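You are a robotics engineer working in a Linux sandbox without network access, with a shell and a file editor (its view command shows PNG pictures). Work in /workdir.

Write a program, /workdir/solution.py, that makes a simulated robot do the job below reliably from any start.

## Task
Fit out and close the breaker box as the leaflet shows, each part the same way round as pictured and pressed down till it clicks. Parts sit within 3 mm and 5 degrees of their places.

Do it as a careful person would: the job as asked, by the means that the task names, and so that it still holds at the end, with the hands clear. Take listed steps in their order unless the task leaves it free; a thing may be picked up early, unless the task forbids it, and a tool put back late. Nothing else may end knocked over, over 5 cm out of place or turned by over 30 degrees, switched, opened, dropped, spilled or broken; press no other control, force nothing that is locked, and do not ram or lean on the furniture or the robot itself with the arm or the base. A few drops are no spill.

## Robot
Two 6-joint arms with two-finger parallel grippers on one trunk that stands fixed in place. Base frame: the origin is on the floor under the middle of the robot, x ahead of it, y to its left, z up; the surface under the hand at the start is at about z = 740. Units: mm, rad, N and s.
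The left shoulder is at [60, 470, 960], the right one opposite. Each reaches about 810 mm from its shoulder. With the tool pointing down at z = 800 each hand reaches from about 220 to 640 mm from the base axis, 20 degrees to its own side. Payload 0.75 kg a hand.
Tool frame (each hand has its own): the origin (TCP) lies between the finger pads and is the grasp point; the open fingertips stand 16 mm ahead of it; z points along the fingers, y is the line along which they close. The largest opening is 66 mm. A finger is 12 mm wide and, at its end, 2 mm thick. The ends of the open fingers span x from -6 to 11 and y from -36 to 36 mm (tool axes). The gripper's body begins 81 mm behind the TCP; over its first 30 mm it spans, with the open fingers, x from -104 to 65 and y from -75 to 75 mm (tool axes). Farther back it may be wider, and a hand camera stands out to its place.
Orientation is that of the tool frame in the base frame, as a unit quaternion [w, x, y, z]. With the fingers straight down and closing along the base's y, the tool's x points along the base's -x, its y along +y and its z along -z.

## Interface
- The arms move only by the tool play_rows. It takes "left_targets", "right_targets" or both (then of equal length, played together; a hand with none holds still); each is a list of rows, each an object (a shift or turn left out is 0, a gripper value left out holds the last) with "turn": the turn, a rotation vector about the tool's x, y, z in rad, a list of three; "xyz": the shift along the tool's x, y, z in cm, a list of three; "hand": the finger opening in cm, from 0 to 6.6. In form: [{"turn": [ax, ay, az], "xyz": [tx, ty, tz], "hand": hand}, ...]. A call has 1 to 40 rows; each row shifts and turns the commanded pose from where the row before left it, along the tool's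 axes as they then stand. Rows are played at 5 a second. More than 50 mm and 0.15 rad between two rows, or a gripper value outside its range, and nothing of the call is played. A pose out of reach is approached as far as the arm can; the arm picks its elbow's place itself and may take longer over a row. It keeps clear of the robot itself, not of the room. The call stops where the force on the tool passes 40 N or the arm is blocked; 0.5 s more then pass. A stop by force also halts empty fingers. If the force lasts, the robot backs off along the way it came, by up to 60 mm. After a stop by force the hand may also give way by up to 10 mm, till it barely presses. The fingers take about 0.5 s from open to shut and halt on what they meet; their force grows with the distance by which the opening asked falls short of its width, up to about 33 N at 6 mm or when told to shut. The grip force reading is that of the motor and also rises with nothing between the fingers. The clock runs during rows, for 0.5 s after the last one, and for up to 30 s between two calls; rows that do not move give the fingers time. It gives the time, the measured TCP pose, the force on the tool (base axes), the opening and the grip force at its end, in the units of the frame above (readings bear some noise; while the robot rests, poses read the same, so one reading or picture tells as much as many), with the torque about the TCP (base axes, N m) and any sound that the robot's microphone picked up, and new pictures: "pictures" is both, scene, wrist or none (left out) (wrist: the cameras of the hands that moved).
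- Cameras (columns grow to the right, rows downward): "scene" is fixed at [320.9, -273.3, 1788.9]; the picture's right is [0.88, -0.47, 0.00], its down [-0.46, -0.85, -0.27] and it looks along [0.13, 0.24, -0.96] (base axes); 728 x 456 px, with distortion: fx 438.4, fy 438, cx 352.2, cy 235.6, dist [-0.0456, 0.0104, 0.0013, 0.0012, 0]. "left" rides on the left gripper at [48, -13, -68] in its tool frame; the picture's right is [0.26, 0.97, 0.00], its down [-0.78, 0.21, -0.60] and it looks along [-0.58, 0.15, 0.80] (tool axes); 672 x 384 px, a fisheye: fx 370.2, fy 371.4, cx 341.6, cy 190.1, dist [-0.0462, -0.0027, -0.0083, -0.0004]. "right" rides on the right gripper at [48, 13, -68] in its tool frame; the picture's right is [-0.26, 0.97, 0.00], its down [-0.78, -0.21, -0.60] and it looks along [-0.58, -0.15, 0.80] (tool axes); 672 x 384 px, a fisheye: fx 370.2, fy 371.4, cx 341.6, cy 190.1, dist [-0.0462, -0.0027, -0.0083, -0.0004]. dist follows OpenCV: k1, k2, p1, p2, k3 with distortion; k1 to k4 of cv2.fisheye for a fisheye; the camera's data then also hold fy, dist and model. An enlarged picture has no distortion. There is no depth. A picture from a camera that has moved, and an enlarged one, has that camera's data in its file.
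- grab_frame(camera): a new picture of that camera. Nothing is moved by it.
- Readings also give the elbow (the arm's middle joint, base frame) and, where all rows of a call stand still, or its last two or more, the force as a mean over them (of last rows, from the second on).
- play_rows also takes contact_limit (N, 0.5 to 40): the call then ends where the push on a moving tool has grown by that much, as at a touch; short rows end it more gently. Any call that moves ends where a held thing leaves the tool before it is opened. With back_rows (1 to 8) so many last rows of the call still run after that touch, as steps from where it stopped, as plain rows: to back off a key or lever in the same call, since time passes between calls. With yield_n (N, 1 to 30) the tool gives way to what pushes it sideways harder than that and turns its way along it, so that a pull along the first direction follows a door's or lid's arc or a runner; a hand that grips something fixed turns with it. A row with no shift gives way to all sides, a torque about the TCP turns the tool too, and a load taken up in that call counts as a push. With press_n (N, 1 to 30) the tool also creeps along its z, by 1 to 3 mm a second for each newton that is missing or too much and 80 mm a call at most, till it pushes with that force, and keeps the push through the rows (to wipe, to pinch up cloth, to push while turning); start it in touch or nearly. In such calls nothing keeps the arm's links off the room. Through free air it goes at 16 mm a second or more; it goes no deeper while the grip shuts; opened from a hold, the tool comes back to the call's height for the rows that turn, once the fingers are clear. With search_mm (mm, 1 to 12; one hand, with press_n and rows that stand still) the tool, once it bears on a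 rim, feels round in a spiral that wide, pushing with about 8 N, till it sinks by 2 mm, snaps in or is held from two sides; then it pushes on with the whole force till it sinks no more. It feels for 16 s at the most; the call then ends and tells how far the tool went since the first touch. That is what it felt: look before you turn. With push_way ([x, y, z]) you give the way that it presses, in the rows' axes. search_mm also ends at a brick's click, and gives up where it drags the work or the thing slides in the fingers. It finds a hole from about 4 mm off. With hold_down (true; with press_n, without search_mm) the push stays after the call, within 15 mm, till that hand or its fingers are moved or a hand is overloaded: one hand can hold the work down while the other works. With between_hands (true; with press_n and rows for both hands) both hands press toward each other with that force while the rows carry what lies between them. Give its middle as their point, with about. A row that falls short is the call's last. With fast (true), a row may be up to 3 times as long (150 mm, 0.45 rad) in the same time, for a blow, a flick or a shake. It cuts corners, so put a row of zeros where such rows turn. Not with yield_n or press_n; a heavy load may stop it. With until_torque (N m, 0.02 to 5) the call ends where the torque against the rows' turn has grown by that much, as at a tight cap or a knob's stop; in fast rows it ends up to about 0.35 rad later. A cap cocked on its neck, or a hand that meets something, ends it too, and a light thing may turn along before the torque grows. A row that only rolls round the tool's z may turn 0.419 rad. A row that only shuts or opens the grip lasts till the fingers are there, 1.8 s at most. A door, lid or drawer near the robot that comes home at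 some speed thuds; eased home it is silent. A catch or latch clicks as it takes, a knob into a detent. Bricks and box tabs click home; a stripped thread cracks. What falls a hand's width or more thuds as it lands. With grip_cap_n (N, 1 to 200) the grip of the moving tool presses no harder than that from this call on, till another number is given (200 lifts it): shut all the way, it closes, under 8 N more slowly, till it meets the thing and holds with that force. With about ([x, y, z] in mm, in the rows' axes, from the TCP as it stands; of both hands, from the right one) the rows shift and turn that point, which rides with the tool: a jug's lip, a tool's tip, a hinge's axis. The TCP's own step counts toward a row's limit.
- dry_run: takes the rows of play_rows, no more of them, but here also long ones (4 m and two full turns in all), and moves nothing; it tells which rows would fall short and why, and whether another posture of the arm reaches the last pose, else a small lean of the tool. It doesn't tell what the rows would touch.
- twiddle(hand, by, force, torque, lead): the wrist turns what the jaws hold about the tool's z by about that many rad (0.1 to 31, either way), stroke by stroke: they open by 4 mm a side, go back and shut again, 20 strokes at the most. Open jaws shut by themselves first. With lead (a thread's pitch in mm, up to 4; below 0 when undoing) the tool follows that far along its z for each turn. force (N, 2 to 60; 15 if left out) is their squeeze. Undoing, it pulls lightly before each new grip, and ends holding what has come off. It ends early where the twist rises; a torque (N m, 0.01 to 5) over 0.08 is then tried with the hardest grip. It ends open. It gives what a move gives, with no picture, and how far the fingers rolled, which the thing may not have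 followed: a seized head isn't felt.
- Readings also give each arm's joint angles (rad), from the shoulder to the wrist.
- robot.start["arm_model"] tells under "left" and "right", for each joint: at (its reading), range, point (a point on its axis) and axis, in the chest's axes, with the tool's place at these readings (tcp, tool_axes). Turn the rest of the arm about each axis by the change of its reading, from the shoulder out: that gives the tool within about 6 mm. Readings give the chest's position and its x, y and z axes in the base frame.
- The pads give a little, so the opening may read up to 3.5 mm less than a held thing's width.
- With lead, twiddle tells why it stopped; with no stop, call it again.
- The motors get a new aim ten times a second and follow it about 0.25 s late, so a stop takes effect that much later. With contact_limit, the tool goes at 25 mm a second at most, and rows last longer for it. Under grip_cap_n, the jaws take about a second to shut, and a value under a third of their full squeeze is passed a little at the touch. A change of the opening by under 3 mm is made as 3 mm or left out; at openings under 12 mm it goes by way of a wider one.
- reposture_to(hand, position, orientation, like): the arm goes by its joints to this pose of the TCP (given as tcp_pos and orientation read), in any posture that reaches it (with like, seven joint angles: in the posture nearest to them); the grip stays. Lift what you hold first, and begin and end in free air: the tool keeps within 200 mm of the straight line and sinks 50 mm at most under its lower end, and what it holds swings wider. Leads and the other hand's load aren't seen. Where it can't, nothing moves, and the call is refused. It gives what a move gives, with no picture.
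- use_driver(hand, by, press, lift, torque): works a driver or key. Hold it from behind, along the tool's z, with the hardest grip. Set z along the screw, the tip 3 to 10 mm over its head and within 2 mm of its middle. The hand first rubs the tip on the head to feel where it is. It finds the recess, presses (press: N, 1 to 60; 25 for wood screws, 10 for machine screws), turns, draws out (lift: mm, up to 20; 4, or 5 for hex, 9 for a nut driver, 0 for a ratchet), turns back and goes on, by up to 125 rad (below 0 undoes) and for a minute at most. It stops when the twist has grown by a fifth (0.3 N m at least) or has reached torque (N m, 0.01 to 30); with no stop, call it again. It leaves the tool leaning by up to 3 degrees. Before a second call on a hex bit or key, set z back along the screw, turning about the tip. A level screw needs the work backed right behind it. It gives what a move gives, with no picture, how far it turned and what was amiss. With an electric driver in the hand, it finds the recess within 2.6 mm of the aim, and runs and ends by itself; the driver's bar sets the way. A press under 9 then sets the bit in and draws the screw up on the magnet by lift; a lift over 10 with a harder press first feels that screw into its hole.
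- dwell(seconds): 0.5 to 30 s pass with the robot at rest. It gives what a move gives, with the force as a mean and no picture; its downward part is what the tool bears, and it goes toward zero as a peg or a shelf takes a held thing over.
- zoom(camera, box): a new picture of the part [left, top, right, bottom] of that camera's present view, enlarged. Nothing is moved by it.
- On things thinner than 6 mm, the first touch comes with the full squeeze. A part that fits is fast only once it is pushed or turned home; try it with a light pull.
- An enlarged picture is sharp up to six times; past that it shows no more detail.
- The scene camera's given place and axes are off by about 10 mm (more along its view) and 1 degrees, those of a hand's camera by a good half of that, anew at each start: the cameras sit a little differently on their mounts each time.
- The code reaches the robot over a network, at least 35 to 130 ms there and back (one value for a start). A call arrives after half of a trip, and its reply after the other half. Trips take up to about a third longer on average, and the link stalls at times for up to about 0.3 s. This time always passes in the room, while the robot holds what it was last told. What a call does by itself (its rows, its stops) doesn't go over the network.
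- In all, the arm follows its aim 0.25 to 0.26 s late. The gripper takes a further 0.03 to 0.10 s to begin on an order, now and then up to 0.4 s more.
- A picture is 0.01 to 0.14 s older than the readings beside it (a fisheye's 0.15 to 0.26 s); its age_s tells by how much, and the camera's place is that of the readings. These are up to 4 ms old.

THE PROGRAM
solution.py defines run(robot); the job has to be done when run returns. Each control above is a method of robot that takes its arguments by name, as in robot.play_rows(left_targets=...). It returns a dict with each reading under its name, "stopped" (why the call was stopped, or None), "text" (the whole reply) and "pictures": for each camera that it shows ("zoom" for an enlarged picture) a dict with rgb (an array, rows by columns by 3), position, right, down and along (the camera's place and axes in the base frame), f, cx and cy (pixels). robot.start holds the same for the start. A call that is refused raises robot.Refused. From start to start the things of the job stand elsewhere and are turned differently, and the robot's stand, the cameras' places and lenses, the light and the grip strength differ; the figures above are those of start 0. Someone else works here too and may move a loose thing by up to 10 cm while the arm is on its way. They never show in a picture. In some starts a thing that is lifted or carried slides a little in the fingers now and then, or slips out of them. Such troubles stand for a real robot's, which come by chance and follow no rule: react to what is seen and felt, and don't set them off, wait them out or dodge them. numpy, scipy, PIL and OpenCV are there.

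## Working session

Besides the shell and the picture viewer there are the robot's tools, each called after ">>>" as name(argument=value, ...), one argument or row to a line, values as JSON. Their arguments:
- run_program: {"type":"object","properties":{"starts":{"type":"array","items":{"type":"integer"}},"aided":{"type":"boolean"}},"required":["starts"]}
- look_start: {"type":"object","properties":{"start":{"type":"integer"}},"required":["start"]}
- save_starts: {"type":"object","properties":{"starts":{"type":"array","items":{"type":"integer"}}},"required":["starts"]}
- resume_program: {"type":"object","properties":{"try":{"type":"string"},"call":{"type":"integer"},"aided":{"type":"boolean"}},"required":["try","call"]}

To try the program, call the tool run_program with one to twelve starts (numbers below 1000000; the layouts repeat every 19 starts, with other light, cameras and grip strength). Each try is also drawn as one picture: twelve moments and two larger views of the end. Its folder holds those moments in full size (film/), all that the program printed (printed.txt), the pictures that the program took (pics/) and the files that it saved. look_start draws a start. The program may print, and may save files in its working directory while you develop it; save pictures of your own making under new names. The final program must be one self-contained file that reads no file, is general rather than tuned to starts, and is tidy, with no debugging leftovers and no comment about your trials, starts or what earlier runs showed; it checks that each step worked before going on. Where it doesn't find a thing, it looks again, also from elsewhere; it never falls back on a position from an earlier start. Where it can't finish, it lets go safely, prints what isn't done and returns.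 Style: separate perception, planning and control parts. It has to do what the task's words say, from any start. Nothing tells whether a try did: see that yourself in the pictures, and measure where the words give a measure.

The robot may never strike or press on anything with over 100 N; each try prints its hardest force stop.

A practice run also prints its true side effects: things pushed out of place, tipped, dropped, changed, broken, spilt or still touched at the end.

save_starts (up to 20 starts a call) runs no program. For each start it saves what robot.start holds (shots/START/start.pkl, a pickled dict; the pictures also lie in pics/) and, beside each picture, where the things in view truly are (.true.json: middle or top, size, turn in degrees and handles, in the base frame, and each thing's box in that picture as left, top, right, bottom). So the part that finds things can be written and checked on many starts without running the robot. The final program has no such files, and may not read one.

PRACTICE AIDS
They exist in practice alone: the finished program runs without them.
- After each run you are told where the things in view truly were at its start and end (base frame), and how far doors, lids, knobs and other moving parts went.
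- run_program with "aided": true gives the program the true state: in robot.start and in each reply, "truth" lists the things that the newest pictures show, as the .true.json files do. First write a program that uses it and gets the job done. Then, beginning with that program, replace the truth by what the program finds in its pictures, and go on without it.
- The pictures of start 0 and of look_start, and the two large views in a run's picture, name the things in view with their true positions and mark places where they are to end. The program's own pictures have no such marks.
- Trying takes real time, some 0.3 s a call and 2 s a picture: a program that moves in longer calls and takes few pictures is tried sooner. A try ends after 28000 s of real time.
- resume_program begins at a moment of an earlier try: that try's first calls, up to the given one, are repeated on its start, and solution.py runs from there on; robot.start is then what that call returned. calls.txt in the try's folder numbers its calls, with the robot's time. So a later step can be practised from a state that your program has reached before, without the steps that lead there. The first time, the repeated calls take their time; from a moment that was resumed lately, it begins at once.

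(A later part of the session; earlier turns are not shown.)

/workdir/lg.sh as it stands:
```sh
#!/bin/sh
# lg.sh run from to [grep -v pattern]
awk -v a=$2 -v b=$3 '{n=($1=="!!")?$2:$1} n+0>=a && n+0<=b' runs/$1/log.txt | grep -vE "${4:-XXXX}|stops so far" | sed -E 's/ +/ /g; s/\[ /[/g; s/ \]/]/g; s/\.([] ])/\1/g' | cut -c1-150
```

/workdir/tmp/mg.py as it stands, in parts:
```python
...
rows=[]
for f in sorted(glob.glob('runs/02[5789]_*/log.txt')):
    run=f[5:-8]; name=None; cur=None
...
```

>>> run_program(
  starts=[114,115,125,129,130,122,112,120,107,124,127],
  aided=true,
)

```text
start 114: the program ran to its end; ended at 1744 s after 1161 calls; force stops 0; side effects: none; picture: runs/030_start114/film.png
truly, at the start (base frame, mm): neutral bar middle [430.0, -235.0, 763.0], turned -90.0 degrees; earth bar middle [430.0, -330.0, 763.0], turned -90.0 degrees; cable entry middle [353.0, -189.0, 755.0], turned -87.0 degrees; cable entry middle [368.0, -280.0, 757.0], turned -90.0 degrees; red-lever main switch middle [662.0, 293.0, 764.0], turned 0.0 degrees; blue-lever safety switch middle [642.0, 190.0, 766.0], turned 5.0 degrees; orange-lever breaker middle [425.0, 250.0, 783.0], turned -90.0 degrees; black-lever breaker middle [425.0, 350.0, 783.0], turned -90.0 degrees; black-lever breaker middle [425.0, 200.0, 783.0], turned -90.0 degrees; green-lever breaker middle [425.0, 300.0, 783.0], turned -90.0 degrees; green-lever breaker middle [425.0, 150.0, 783.0], turned -90.0 degrees; comb busbar middle [389.0, -89.0, 755.0], turned 6.0 degrees; front cover middle [560.0, -310.0, 778.0], turned -90.0 degrees; blanking plate middle [434.0, -187.0, 754.0], turned 91.0 degrees; blanking plate middle [368.0, -405.0, 754.0], turned -90.0 degrees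; breaker box board middle [490.0, -30.0, 748.0], turned -90.0 degrees
truly, at the end (base frame, mm): neutral bar middle [604.0, 19.0, 766.0], turned -90.0 degrees; earth bar middle [604.0, -77.0, 766.0], turned 90.0 degrees; cable entry middle [470.0, -89.0, 763.0], turned 90.0 degrees; cable entry middle [469.0, 31.0, 763.0], turned -89.0 degrees; red-lever main switch middle [546.0, 52.0, 790.0], turned -90.0 degrees; blue-lever safety switch middle [545.0, 16.0, 790.0], turned -90.0 degrees; orange-lever breaker middle [546.0, -11.0, 789.0], turned -90.0 degrees; black-lever breaker middle [546.0, -47.0, 790.0], turned -91.0 degrees; black-lever breaker middle [546.0, -29.0, 789.0], turned -90.0 degrees; green-lever breaker middle [546.0, -83.0, 790.0], turned -90.0 degrees; green-lever breaker middle [546.0, -65.0, 790.0], turned -91.0 degrees; comb busbar middle [510.0, -38.0, 799.0], turned -90.0 degrees; front cover middle [546.0, -29.0, 802.0], turned -90.0 degrees; blanking plate middle [546.0, -119.0, 820.0], turned 90.0 degrees; blanking plate middle [546.0, -101.0, 820.0], turned 90.0 degrees; brown carton left bottom flap middle [383.0, -925.0, 748.0], turned to 0.0 degrees (shut 90.0, open 0.0)
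truly, parts that move: brown carton left bottom flap turns from 90 (shut) to 0 (open) degrees: 0 at the start, 0 to 0 on the way, 0 at the end
Setback: the fingers were held up
The breaker box is fitted out and closed.

start 115: the program ran to its end; ended at 1699 s after 1109 calls; force stops 0; side effects: none; picture: runs/030_start115/film.png
truly, at the start (base frame, mm): neutral bar middle [480.0, -185.0, 763.0], turned -90.0 degrees; earth bar middle [480.0, -280.0, 763.0], turned -90.0 degrees; cable entry middle [418.0, -165.0, 757.0], turned -90.0 degrees; cable entry middle [375.0, -41.0, 753.0], turned -163.0 degrees; red-lever main switch middle [615.0, 365.0, 783.0], turned -90.0 degrees; blue-lever safety switch middle [667.0, 286.0, 766.0], turned 29.0 degrees; orange-lever breaker middle [475.0, 300.0, 783.0], turned -90.0 degrees; black-lever breaker middle [475.0, 400.0, 783.0], turned -90.0 degrees; black-lever breaker middle [475.0, 250.0, 783.0], turned -90.0 degrees; green-lever breaker middle [475.0, 350.0, 783.0], turned -90.0 degrees; green-lever breaker middle [475.0, 200.0, 783.0], turned -90.0 degrees; comb busbar middle [428.0, 20.0, 763.0], turned -90.0 degrees; front cover middle [610.0, -260.0, 778.0], turned -90.0 degrees; blanking plate middle [367.0, -291.0, 746.0], turned 173.0 degrees; blanking plate middle [401.0, -365.0, 754.0], turned 41.0 degrees; breaker box board middle [540.0, 20.0, 748.0], turned -90.0 degrees
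truly, at the end (base frame, mm): neutral bar middle [656.0, 66.0, 766.0], turned -89.0 degrees; earth bar middle [656.0, -30.0, 766.0], turned -90.0 degrees; cable entry middle [521.0, 78.0, 763.0], turned -90.0 degrees; cable entry middle [521.0, -42.0, 763.0], turned 90.0 degrees; red-lever main switch middle [598.0, 99.0, 790.0], turned -90.0 degrees; blue-lever safety switch middle [598.0, 64.0, 789.0], turned -90.0 degrees; orange-lever breaker middle [598.0, 36.0, 789.0], turned -90.0 degrees; black-lever breaker middle [598.0, 18.0, 790.0], turned -91.0 degrees; black-lever breaker middle [598.0, 0.0, 789.0], turned -91.0 degrees; green-lever breaker middle [598.0, -18.0, 789.0], turned -91.0 degrees; green-lever breaker middle [598.0, -36.0, 790.0], turned -91.0 degrees; comb busbar middle [562.0, 9.0, 799.0], turned -90.0 degrees; front cover middle [598.0, 18.0, 802.0], turned -90.0 degrees; blanking plate middle [598.0, -72.0, 820.0], turned -90.0 degrees; blanking plate middle [598.0, -54.0, 820.0], turned -90.0 degrees; brown carton left bottom flap middle [433.0, -875.0, 748.0], turned to 0.0 degrees (shut 90.0, open 0.0)
truly, parts that move: brown carton left bottom flap turns from 90 (shut) to 0 (open) degrees: 0 at the start, 0 to 0 on the way, 0 at the end
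The breaker box is fitted out and closed.

start 125: the program ran to its end; ended at 1642 s after 1025 calls; force stops 1, the hardest at 40 N; side effects: none; picture: runs/030_start125/film.png
truly, at the start (base frame, mm): neutral bar middle [480.0, -185.0, 763.0], turned -90.0 degrees; earth bar middle [472.0, -238.0, 754.0], turned -177.0 degrees; cable entry middle [401.0, -36.0, 755.0], turned -86.0 degrees; cable entry middle [409.0, -153.0, 755.0], turned 166.0 degrees; red-lever main switch middle [615.0, 365.0, 783.0], turned -90.0 degrees; blue-lever safety switch middle [701.0, 363.0, 766.0], turned -6.0 degrees; orange-lever breaker middle [475.0, 300.0, 783.0], turned -90.0 degrees; black-lever breaker middle [475.0, 400.0, 783.0], turned -90.0 degrees; black-lever breaker middle [475.0, 250.0, 783.0], turned -90.0 degrees; green-lever breaker middle [475.0, 350.0, 783.0], turned -90.0 degrees; green-lever breaker middle [475.0, 200.0, 783.0], turned -90.0 degrees; comb busbar middle [428.0, 20.0, 763.0], turned -90.0 degrees; front cover middle [610.0, -260.0, 778.0], turned -90.0 degrees; blanking plate middle [418.0, -305.0, 754.0], turned -90.0 degrees; blanking plate middle [440.0, -372.0, 754.0], turned -9.0 degrees; blue work t-shirt middle [573.0, 613.0, 788.0], its own corners (two of the hem, then the upper outer ends) [[564.0, 707.0, 747.0], [592.0, 603.0, 746.0], [443.0, 693.0, 756.0], [632.0, 682.0, 745.0]], the middle of its top edge [540.0, 502.0, 748.0], 12% lying open
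truly, at the end (base frame, mm): cable entry middle [520.0, -41.0, 763.0], turned -90.0 degrees; cable entry middle [519.0, 79.0, 763.0], turned 90.0 degrees; red-lever main switch middle [596.0, 100.0, 789.0], turned -91.0 degrees; blue-lever safety switch middle [596.0, 64.0, 789.0], turned -90.0 degrees; orange-lever breaker middle [596.0, 37.0, 790.0], turned -90.0 degrees; black-lever breaker middle [596.0, 1.0, 790.0], turned -91.0 degrees; black-lever breaker middle [596.0, 19.0, 790.0], turned -90.0 degrees; green-lever breaker middle [596.0, -35.0, 790.0], turned -90.0 degrees; green-lever breaker middle [596.0, -17.0, 789.0], turned -90.0 degrees; front cover middle [596.0, 19.0, 802.0], turned -90.0 degrees; blanking plate middle [596.0, -71.0, 820.0], turned 90.0 degrees; blanking plate middle [596.0, -53.0, 820.0], turned -90.0 degrees; brown carton left bottom flap middle [433.0, -875.0, 748.0], turned to 0.0 degrees (shut 90.0, open 0.0); brown carton front bottom flap middle [429.0, -910.0, 742.0], turned to 0.0 degrees (shut 90.0, open 0.0); laundry tub middle [550.0, 605.0, 775.0], turned 180.0 degrees; brown carton left wall middle [515.0, -875.0, 748.0], turned to 2.0 degrees (shut 90.0, open 0.0)
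truly, parts that move: brown carton left bottom flap turns from 90 (shut) to 0 (open) degrees: 0 at the start, 0 to 0 on the way, 0 at the end; brown carton front bottom flap turns from 90 (shut) to 0 (open) degrees: 0 at the start, 0 to 0 on the way, 0 at the end; brown carton left wall turns from 90 (shut) to 0 (open) degrees: 2 at the start, 2 to 2 on the way, 2 at the end
The breaker box is fitted out and closed.

start 129: the program ran to its end; ended at 1509 s after 966 calls; force stops 1, the hardest at 40 N; side effects: none; picture: runs/030_start129/film.png
truly, at the start (base frame, mm): neutral bar middle [430.0, -185.0, 763.0], turned -90.0 degrees; earth bar middle [394.0, -244.0, 754.0], turned 7.0 degrees; cable entry middle [368.0, -165.0, 757.0], turned -90.0 degrees; cable entry middle [319.0, -247.0, 752.0], turned 39.0 degrees; red-lever main switch middle [658.0, 354.0, 764.0], turned 0.0 degrees; blue-lever safety switch middle [565.0, 235.0, 783.0], turned -90.0 degrees; orange-lever breaker middle [425.0, 300.0, 783.0], turned -90.0 degrees; black-lever breaker middle [425.0, 400.0, 783.0], turned -90.0 degrees; black-lever breaker middle [425.0, 250.0, 783.0], turned -90.0 degrees; green-lever breaker middle [425.0, 350.0, 783.0], turned -90.0 degrees; green-lever breaker middle [425.0, 200.0, 783.0], turned -90.0 degrees; comb busbar middle [378.0, 20.0, 763.0], turned -90.0 degrees; front cover middle [560.0, -260.0, 778.0], turned -90.0 degrees; blanking plate middle [368.0, -305.0, 754.0], turned -90.0 degrees; blanking plate middle [319.0, -402.0, 746.0], turned 8.0 degrees; breaker box board middle [490.0, 20.0, 748.0], turned -90.0 degrees
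truly, at the end (base frame, mm): neutral bar middle [604.0, 67.0, 766.0], turned -89.0 degrees; earth bar middle [604.0, -29.0, 766.0], turned 91.0 degrees; cable entry middle [470.0, 79.0, 763.0], turned -90.0 degrees; cable entry middle [470.0, -41.0, 763.0], turned 90.0 degrees; red-lever main switch middle [546.0, 100.0, 789.0], turned -91.0 degrees; blue-lever safety switch middle [546.0, 64.0, 790.0], turned -90.0 degrees; orange-lever breaker middle [546.0, 37.0, 790.0], turned -90.0 degrees; black-lever breaker middle [546.0, 1.0, 790.0], turned -90.0 degrees; black-lever breaker middle [546.0, 19.0, 790.0], turned -90.0 degrees; green-lever breaker middle [546.0, -35.0, 790.0], turned -90.0 degrees; green-lever breaker middle [546.0, -17.0, 790.0], turned -89.0 degrees; comb busbar middle [511.0, 10.0, 799.0], turned -90.0 degrees; front cover middle [546.0, 19.0, 802.0], turned -90.0 degrees; blanking plate middle [546.0, -71.0, 820.0], turned 90.0 degrees; blanking plate middle [546.0, -53.0, 820.0], turned -90.0 degrees; brown carton left bottom flap middle [383.0, -875.0, 748.0], turned to 0.0 degrees (shut 90.0, open 0.0)
truly, parts that move: brown carton left bottom flap turns from 90 (shut) to 0 (open) degrees: 0 at the start, 0 to 0 on the way, 0 at the end
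Setback: the right arm was stopped: stopped in row 4 (right hand): the held thing left the tool; the commanded pose is now the measured one
Setback: the right arm was stopped: stopped in row 28 (right hand): the held thing left the tool; the commanded pose is now the measured one
Setback: the left arm was stopped: stopped in row 6 (left hand): the held thing left the tool; the commanded pose is now the measured one
The breaker box is fitted out and closed.

start 130: the program ran to its end; ended at 2465 s after 1703 calls; force stops 0; side effects: none; picture: runs/030_start130/film.png
truly, at the start (base frame, mm): neutral bar middle [530.0, -135.0, 763.0], turned -90.0 degrees; earth bar middle [530.0, -230.0, 763.0], turned -90.0 degrees; cable entry middle [438.0, -98.0, 755.0], turned -36.0 degrees; cable entry middle [468.0, -180.0, 757.0], turned -90.0 degrees; red-lever main switch middle [738.0, 381.0, 766.0], turned -4.0 degrees; blue-lever safety switch middle [738.0, 293.0, 766.0], turned 13.0 degrees; orange-lever breaker middle [525.0, 350.0, 783.0], turned -90.0 degrees; black-lever breaker middle [525.0, 450.0, 783.0], turned -90.0 degrees; black-lever breaker middle [525.0, 300.0, 783.0], turned -90.0 degrees; green-lever breaker middle [525.0, 400.0, 783.0], turned -90.0 degrees; green-lever breaker middle [525.0, 250.0, 783.0], turned -90.0 degrees; comb busbar middle [478.0, 70.0, 763.0], turned -90.0 degrees; front cover middle [660.0, -210.0, 778.0], turned -90.0 degrees; blanking plate middle [468.0, -255.0, 754.0], turned -90.0 degrees; blanking plate middle [489.0, -343.0, 753.0], turned -65.0 degrees; breaker box board middle [590.0, 70.0, 748.0], turned -90.0 degrees
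truly, at the end (base frame, mm): neutral bar middle [704.0, 117.0, 766.0], turned -89.0 degrees; earth bar middle [704.0, 21.0, 766.0], turned 91.0 degrees; cable entry middle [570.0, 9.0, 763.0], turned 90.0 degrees; cable entry middle [570.0, 129.0, 763.0], turned -90.0 degrees; red-lever main switch middle [646.0, 150.0, 790.0], turned -89.0 degrees; blue-lever safety switch middle [646.0, 115.0, 790.0], turned -89.0 degrees; orange-lever breaker middle [646.0, 87.0, 790.0], turned -90.0 degrees; black-lever breaker middle [646.0, 51.0, 790.0], turned -90.0 degrees; black-lever breaker middle [646.0, 69.0, 789.0], turned -90.0 degrees; green-lever breaker middle [646.0, 15.0, 789.0], turned -89.0 degrees; green-lever breaker middle [646.0, 33.0, 789.0], turned -89.0 degrees; comb busbar middle [611.0, 60.0, 799.0], turned -90.0 degrees; front cover middle [646.0, 69.0, 802.0], turned -90.0 degrees; blanking plate middle [646.0, -21.0, 820.0], turned -91.0 degrees; blanking plate middle [646.0, -3.0, 820.0], turned 90.0 degrees; brown carton left bottom flap middle [483.0, -825.0, 748.0], turned to 0.0 degrees (shut 90.0, open 0.0)
truly, parts that move: brown carton left bottom flap turns from 90 (shut) to 0 (open) degrees: 0 at the start, 0 to 0 on the way, 0 at the end
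Setback: the busbar does not go home
Setback: the busbar does not click
Setback: the blanking plate does not go home
Setback: the blanking plate does not go home
The breaker box is fitted out and closed.

start 122: the program ran to its end; ended at 2182 s after 1445 calls; force stops 0; side effects: none; picture: runs/030_start122/film.png
truly, at the start (base frame, mm): neutral bar middle [480.0, -135.0, 763.0], turned -90.0 degrees; earth bar middle [480.0, -230.0, 763.0], turned -90.0 degrees; cable entry middle [393.0, -86.0, 755.0], turned 0.0 degrees; cable entry middle [364.0, -27.0, 750.0], turned -66.0 degrees; red-lever main switch middle [686.0, 355.0, 766.0], turned -38.0 degrees; blue-lever safety switch middle [709.0, 270.0, 764.0], turned 0.0 degrees; orange-lever breaker middle [475.0, 350.0, 783.0], turned -90.0 degrees; black-lever breaker middle [475.0, 450.0, 783.0], turned -90.0 degrees; black-lever breaker middle [475.0, 300.0, 783.0], turned -90.0 degrees; green-lever breaker middle [475.0, 400.0, 783.0], turned -90.0 degrees; green-lever breaker middle [475.0, 250.0, 783.0], turned -90.0 degrees; comb busbar middle [428.0, 70.0, 763.0], turned -90.0 degrees; front cover middle [610.0, -210.0, 778.0], turned -90.0 degrees; blanking plate middle [418.0, -255.0, 754.0], turned -90.0 degrees; blanking plate middle [400.0, -361.0, 749.0], turned 91.0 degrees; breaker box board middle [540.0, 70.0, 748.0], turned -90.0 degrees
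truly, at the end (base frame, mm): neutral bar middle [655.0, 117.0, 766.0], turned -90.0 degrees; earth bar middle [655.0, 21.0, 766.0], turned -89.0 degrees; cable entry middle [520.0, 129.0, 763.0], turned 90.0 degrees; cable entry middle [520.0, 9.0, 763.0], turned -90.0 degrees; red-lever main switch middle [597.0, 150.0, 790.0], turned -90.0 degrees; blue-lever safety switch middle [597.0, 114.0, 790.0], turned -90.0 degrees; orange-lever breaker middle [597.0, 87.0, 790.0], turned -90.0 degrees; black-lever breaker middle [597.0, 69.0, 790.0], turned -90.0 degrees; black-lever breaker middle [597.0, 51.0, 790.0], turned -90.0 degrees; green-lever breaker middle [597.0, 15.0, 790.0], turned -89.0 degrees; green-lever breaker middle [597.0, 33.0, 789.0], turned -89.0 degrees; comb busbar middle [561.0, 60.0, 799.0], turned -90.0 degrees; front cover middle [597.0, 69.0, 802.0], turned -90.0 degrees; blanking plate middle [597.0, -3.0, 820.0], turned 90.0 degrees; blanking plate middle [597.0, -21.0, 820.0], turned -91.0 degrees; brown carton left bottom flap middle [433.0, -825.0, 748.0], turned to 0.0 degrees (shut 90.0, open 0.0)
truly, parts that move: brown carton left bottom flap turns from 90 (shut) to 0 (open) degrees: 0 at the start, 0 to 0 on the way, 0 at the end
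Setback: the cable entry does not go home
Setback: the cable entry does not go home
The breaker box is fitted out and closed.

start 112: the program ran to its end; ended at 1655 s after 1097 calls; force stops 0; side effects: none; picture: runs/030_start112/film.png
truly, at the start (base frame, mm): neutral bar middle [369.0, -163.0, 750.0], turned -83.0 degrees; earth bar middle [480.0, -230.0, 763.0], turned -90.0 degrees; cable entry middle [365.0, -98.0, 751.0], turned -164.0 degrees; cable entry middle [418.0, -180.0, 757.0], turned -90.0 degrees; red-lever main switch middle [669.0, 374.0, 766.0], turned 50.0 degrees; blue-lever safety switch middle [722.0, 274.0, 763.0], turned 0.0 degrees; orange-lever breaker middle [475.0, 350.0, 783.0], turned -90.0 degrees; black-lever breaker middle [475.0, 450.0, 783.0], turned -90.0 degrees; black-lever breaker middle [475.0, 300.0, 783.0], turned -90.0 degrees; green-lever breaker middle [475.0, 400.0, 783.0], turned -90.0 degrees; green-lever breaker middle [475.0, 250.0, 783.0], turned -90.0 degrees; comb busbar middle [428.0, 70.0, 763.0], turned -90.0 degrees; front cover middle [610.0, -210.0, 778.0], turned -90.0 degrees; blanking plate middle [418.0, -255.0, 754.0], turned -90.0 degrees; blanking plate middle [424.0, -349.0, 750.0], turned 85.0 degrees; breaker box board middle [540.0, 70.0, 748.0], turned -90.0 degrees
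truly, at the end (base frame, mm): neutral bar middle [655.0, 117.0, 766.0], turned -90.0 degrees; earth bar middle [655.0, 21.0, 766.0], turned -89.0 degrees; cable entry middle [520.0, 9.0, 763.0], turned 89.0 degrees; cable entry middle [520.0, 129.0, 763.0], turned -90.0 degrees; red-lever main switch middle [597.0, 150.0, 790.0], turned -90.0 degrees; blue-lever safety switch middle [597.0, 114.0, 790.0], turned -90.0 degrees; orange-lever breaker middle [597.0, 87.0, 790.0], turned -90.0 degrees; black-lever breaker middle [597.0, 51.0, 790.0], turned -90.0 degrees; black-lever breaker middle [597.0, 69.0, 790.0], turned -90.0 degrees; green-lever breaker middle [597.0, 15.0, 790.0], turned -90.0 degrees; green-lever breaker middle [597.0, 33.0, 790.0], turned -90.0 degrees; comb busbar middle [561.0, 60.0, 799.0], turned -89.0 degrees; front cover middle [597.0, 69.0, 802.0], turned -90.0 degrees; blanking plate middle [597.0, -21.0, 820.0], turned 90.0 degrees; blanking plate middle [597.0, -3.0, 820.0], turned -90.0 degrees; brown carton left bottom flap middle [433.0, -825.0, 748.0], turned to 0.0 degrees (shut 90.0, open 0.0)
truly, parts that move: brown carton left bottom flap turns from 90 (shut) to 0 (open) degrees: 0 at the start, 0 to 0 on the way, 0 at the end
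Setback: the left arm was stopped: stopped in row 6 (left hand): the held thing left the tool; the commanded pose is now the measured one
Setback: the right arm was stopped: stopped in row 6 (right hand): the held thing left the tool; the commanded pose is now the measured one
The breaker box is fitted out and closed.

start 120: the program ran to its end; ended at 1153 s after 781 calls; force stops 0; side effects: none; picture: runs/030_start120/film.png
truly, at the start (base frame, mm): neutral bar middle [380.0, -135.0, 763.0], turned -90.0 degrees; earth bar middle [380.0, -230.0, 763.0], turned -90.0 degrees; cable entry middle [318.0, -115.0, 757.0], turned -90.0 degrees; cable entry middle [318.0, -180.0, 757.0], turned -90.0 degrees; red-lever main switch middle [515.0, 415.0, 783.0], turned -90.0 degrees; blue-lever safety switch middle [578.0, 324.0, 766.0], turned -8.0 degrees; orange-lever breaker middle [375.0, 350.0, 783.0], turned -90.0 degrees; black-lever breaker middle [375.0, 450.0, 783.0], turned -90.0 degrees; black-lever breaker middle [375.0, 300.0, 783.0], turned -90.0 degrees; green-lever breaker middle [375.0, 400.0, 783.0], turned -90.0 degrees; green-lever breaker middle [375.0, 250.0, 783.0], turned -90.0 degrees; comb busbar middle [328.0, 70.0, 763.0], turned -90.0 degrees; front cover middle [510.0, -210.0, 778.0], turned -90.0 degrees; blanking plate middle [318.0, -255.0, 754.0], turned -90.0 degrees; blanking plate middle [306.0, -337.0, 754.0], turned -123.0 degrees; breaker box board middle [440.0, 70.0, 748.0], turned -90.0 degrees
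truly, at the end (base frame, mm): neutral bar middle [553.0, 118.0, 766.0], turned -89.0 degrees; earth bar middle [554.0, 22.0, 766.0], turned 90.0 degrees; cable entry middle [419.0, 129.0, 763.0], turned -90.0 degrees; cable entry middle [419.0, 9.0, 763.0], turned -90.0 degrees; red-lever main switch middle [495.0, 151.0, 790.0], turned -90.0 degrees; blue-lever safety switch middle [495.0, 115.0, 790.0], turned -90.0 degrees; orange-lever breaker middle [495.0, 88.0, 790.0], turned -90.0 degrees; black-lever breaker middle [496.0, 52.0, 790.0], turned -90.0 degrees; black-lever breaker middle [495.0, 70.0, 790.0], turned -89.0 degrees; green-lever breaker middle [496.0, 16.0, 790.0], turned -90.0 degrees; green-lever breaker middle [496.0, 34.0, 789.0], turned -90.0 degrees; comb busbar middle [460.0, 61.0, 799.0], turned -90.0 degrees; front cover middle [495.0, 70.0, 802.0], turned -90.0 degrees; blanking plate middle [496.0, -20.0, 820.0], turned 90.0 degrees; blanking plate middle [496.0, -2.0, 820.0], turned 90.0 degrees; brown carton left bottom flap middle [333.0, -825.0, 748.0], turned to 0.0 degrees (shut 90.0, open 0.0)
truly, parts that move: brown carton left bottom flap turns from 90 (shut) to 0 (open) degrees: 0 at the start, 0 to 0 on the way, 0 at the end
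The breaker box is fitted out and closed.

start 107: the program ran to its end; ended at 2110 s after 1292 calls; force stops 0; side effects: none; picture: runs/030_start107/film.png
truly, at the start (base frame, mm): neutral bar middle [480.0, -235.0, 763.0], turned -90.0 degrees; earth bar middle [480.0, -330.0, 763.0], turned -90.0 degrees; cable entry middle [475.0, -77.0, 755.0], turned -164.0 degrees; cable entry middle [366.0, -152.0, 747.0], turned 88.0 degrees; red-lever main switch middle [698.0, 287.0, 766.0], turned 0.0 degrees; blue-lever safety switch middle [701.0, 197.0, 766.0], turned 0.0 degrees; orange-lever breaker middle [475.0, 250.0, 783.0], turned -90.0 degrees; black-lever breaker middle [475.0, 350.0, 783.0], turned -90.0 degrees; black-lever breaker middle [475.0, 200.0, 783.0], turned -90.0 degrees; green-lever breaker middle [475.0, 300.0, 783.0], turned -90.0 degrees; green-lever breaker middle [475.0, 150.0, 783.0], turned -90.0 degrees; comb busbar middle [428.0, -30.0, 763.0], turned -90.0 degrees; front cover middle [610.0, -310.0, 778.0], turned -90.0 degrees; blanking plate middle [418.0, -355.0, 754.0], turned -90.0 degrees; blanking plate middle [395.0, -453.0, 751.0], turned -6.0 degrees; breaker box board middle [540.0, -30.0, 748.0], turned -90.0 degrees
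truly, at the end (base frame, mm): neutral bar middle [655.0, 19.0, 766.0], turned -90.0 degrees; earth bar middle [655.0, -77.0, 766.0], turned -90.0 degrees; cable entry middle [520.0, -89.0, 763.0], turned -90.0 degrees; cable entry middle [520.0, 31.0, 763.0], turned 90.0 degrees; red-lever main switch middle [597.0, 53.0, 789.0], turned -90.0 degrees; blue-lever safety switch middle [597.0, 17.0, 789.0], turned -90.0 degrees; orange-lever breaker middle [597.0, -11.0, 789.0], turned -91.0 degrees; black-lever breaker middle [597.0, -47.0, 790.0], turned -91.0 degrees; black-lever breaker middle [597.0, -29.0, 789.0], turned -91.0 degrees; green-lever breaker middle [597.0, -65.0, 789.0], turned -90.0 degrees; green-lever breaker middle [597.0, -83.0, 790.0], turned -90.0 degrees; comb busbar middle [561.0, -38.0, 799.0], turned -90.0 degrees; front cover middle [597.0, -29.0, 802.0], turned -90.0 degrees; blanking plate middle [597.0, -101.0, 820.0], turned 89.0 degrees; blanking plate middle [597.0, -119.0, 820.0], turned -91.0 degrees; brown carton left bottom flap middle [433.0, -925.0, 748.0], turned to 0.0 degrees (shut 90.0, open 0.0)
truly, parts that move: brown carton left bottom flap turns from 90 (shut) to 0 (open) degrees: 0 at the start, 0 to 0 on the way, 0 at the end
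The breaker box is fitted out and closed.

start 124: the program ran to its end; ended at 1371 s after 918 calls; force stops 2, the hardest at 40 N; side effects: none; picture: runs/030_start124/film.png
truly, at the start (base frame, mm): neutral bar middle [430.0, -185.0, 763.0], turned -90.0 degrees; earth bar middle [430.0, -280.0, 763.0], turned -90.0 degrees; cable entry middle [368.0, -165.0, 757.0], turned -90.0 degrees; cable entry middle [368.0, -230.0, 757.0], turned -90.0 degrees; red-lever main switch middle [627.0, 381.0, 766.0], turned 55.0 degrees; blue-lever safety switch middle [571.0, 207.0, 786.0], turned 21.0 degrees; orange-lever breaker middle [425.0, 300.0, 783.0], turned -90.0 degrees; black-lever breaker middle [425.0, 400.0, 783.0], turned -90.0 degrees; black-lever breaker middle [425.0, 250.0, 783.0], turned -90.0 degrees; green-lever breaker middle [425.0, 350.0, 783.0], turned -90.0 degrees; green-lever breaker middle [425.0, 200.0, 783.0], turned -90.0 degrees; comb busbar middle [379.0, 20.0, 763.0], turned -90.0 degrees; front cover middle [560.0, -260.0, 778.0], turned -90.0 degrees; blanking plate middle [368.0, -305.0, 754.0], turned -90.0 degrees; blanking plate middle [348.0, -384.0, 754.0], turned -105.0 degrees; breaker box board middle [490.0, 20.0, 748.0], turned -90.0 degrees
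truly, at the end (base frame, mm): neutral bar middle [604.0, 67.0, 766.0], turned -89.0 degrees; earth bar middle [604.0, -29.0, 766.0], turned -91.0 degrees; cable entry middle [470.0, 79.0, 763.0], turned -90.0 degrees; cable entry middle [470.0, -41.0, 763.0], turned 90.0 degrees; red-lever main switch middle [546.0, 100.0, 790.0], turned -90.0 degrees; blue-lever safety switch middle [546.0, 64.0, 790.0], turned -90.0 degrees; orange-lever breaker middle [546.0, 37.0, 790.0], turned -90.0 degrees; black-lever breaker middle [546.0, 1.0, 790.0], turned -91.0 degrees; black-lever breaker middle [546.0, 19.0, 790.0], turned -90.0 degrees; green-lever breaker middle [546.0, -17.0, 789.0], turned -90.0 degrees; green-lever breaker middle [546.0, -35.0, 790.0], turned -90.0 degrees; comb busbar middle [511.0, 10.0, 799.0], turned -90.0 degrees; front cover middle [546.0, 19.0, 802.0], turned -90.0 degrees; blanking plate middle [546.0, -53.0, 820.0], turned 90.0 degrees; blanking plate middle [546.0, -71.0, 820.0], turned 90.0 degrees; brown carton left bottom flap middle [383.0, -875.0, 748.0], turned to 0.0 degrees (shut 90.0, open 0.0)
truly, parts that move: brown carton left bottom flap turns from 90 (shut) to 0 (open) degrees: 0 at the start, 0 to 0 on the way, 0 at the end
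Setback: the left arm was stopped: stopped (left hand): the force on the tool passed its limit at 40 N (the readings are from after the stop); the commanded pose is now the measured one
The breaker box is fitted out and closed.

start 127: the program ran to its end; ended at 1793 s after 1188 calls; force stops 1, the hardest at 40 N; side effects: none; picture: runs/030_start127/film.png
truly, at the start (base frame, mm): neutral bar middle [430.0, -135.0, 763.0], turned -90.0 degrees; earth bar middle [427.0, -201.0, 754.0], turned -173.0 degrees; cable entry middle [368.0, -115.0, 757.0], turned -90.0 degrees; cable entry middle [310.0, -255.0, 747.0], turned 110.0 degrees; red-lever main switch middle [663.0, 376.0, 764.0], turned 0.0 degrees; blue-lever safety switch middle [676.0, 190.0, 762.0], turned 6.0 degrees; orange-lever breaker middle [425.0, 350.0, 783.0], turned -90.0 degrees; black-lever breaker middle [425.0, 450.0, 783.0], turned -90.0 degrees; black-lever breaker middle [425.0, 300.0, 783.0], turned -90.0 degrees; green-lever breaker middle [425.0, 400.0, 783.0], turned -90.0 degrees; green-lever breaker middle [425.0, 250.0, 783.0], turned -90.0 degrees; comb busbar middle [322.0, -129.0, 747.0], turned -89.0 degrees; front cover middle [560.0, -210.0, 778.0], turned -90.0 degrees; blanking plate middle [368.0, -255.0, 754.0], turned -90.0 degrees; blanking plate middle [368.0, -305.0, 754.0], turned -90.0 degrees; breaker box board middle [490.0, 70.0, 748.0], turned -90.0 degrees
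truly, at the end (base frame, mm): neutral bar middle [604.0, 118.0, 766.0], turned -90.0 degrees; earth bar middle [604.0, 22.0, 766.0], turned 90.0 degrees; cable entry middle [469.0, 130.0, 763.0], turned 90.0 degrees; cable entry middle [469.0, 10.0, 763.0], turned 90.0 degrees; red-lever main switch middle [546.0, 151.0, 790.0], turned -90.0 degrees; blue-lever safety switch middle [546.0, 115.0, 790.0], turned -90.0 degrees; orange-lever breaker middle [546.0, 88.0, 790.0], turned -90.0 degrees; black-lever breaker middle [546.0, 52.0, 790.0], turned -90.0 degrees; black-lever breaker middle [546.0, 70.0, 790.0], turned -90.0 degrees; green-lever breaker middle [546.0, 16.0, 790.0], turned -90.0 degrees; green-lever breaker middle [546.0, 34.0, 789.0], turned -90.0 degrees; comb busbar middle [510.0, 61.0, 799.0], turned -90.0 degrees; front cover middle [546.0, 70.0, 802.0], turned -90.0 degrees; blanking plate middle [546.0, -2.0, 820.0], turned 90.0 degrees; blanking plate middle [545.0, -20.0, 820.0], turned 89.0 degrees; brown carton left bottom flap middle [383.0, -825.0, 748.0], turned to 0.0 degrees (shut 90.0, open 0.0)
truly, parts that move: brown carton left bottom flap turns from 90 (shut) to 0 (open) degrees: 0 at the start, 0 to 0 on the way, 0 at the end
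Setback: the cable entry does not go home
The breaker box is fitted out and closed.
```

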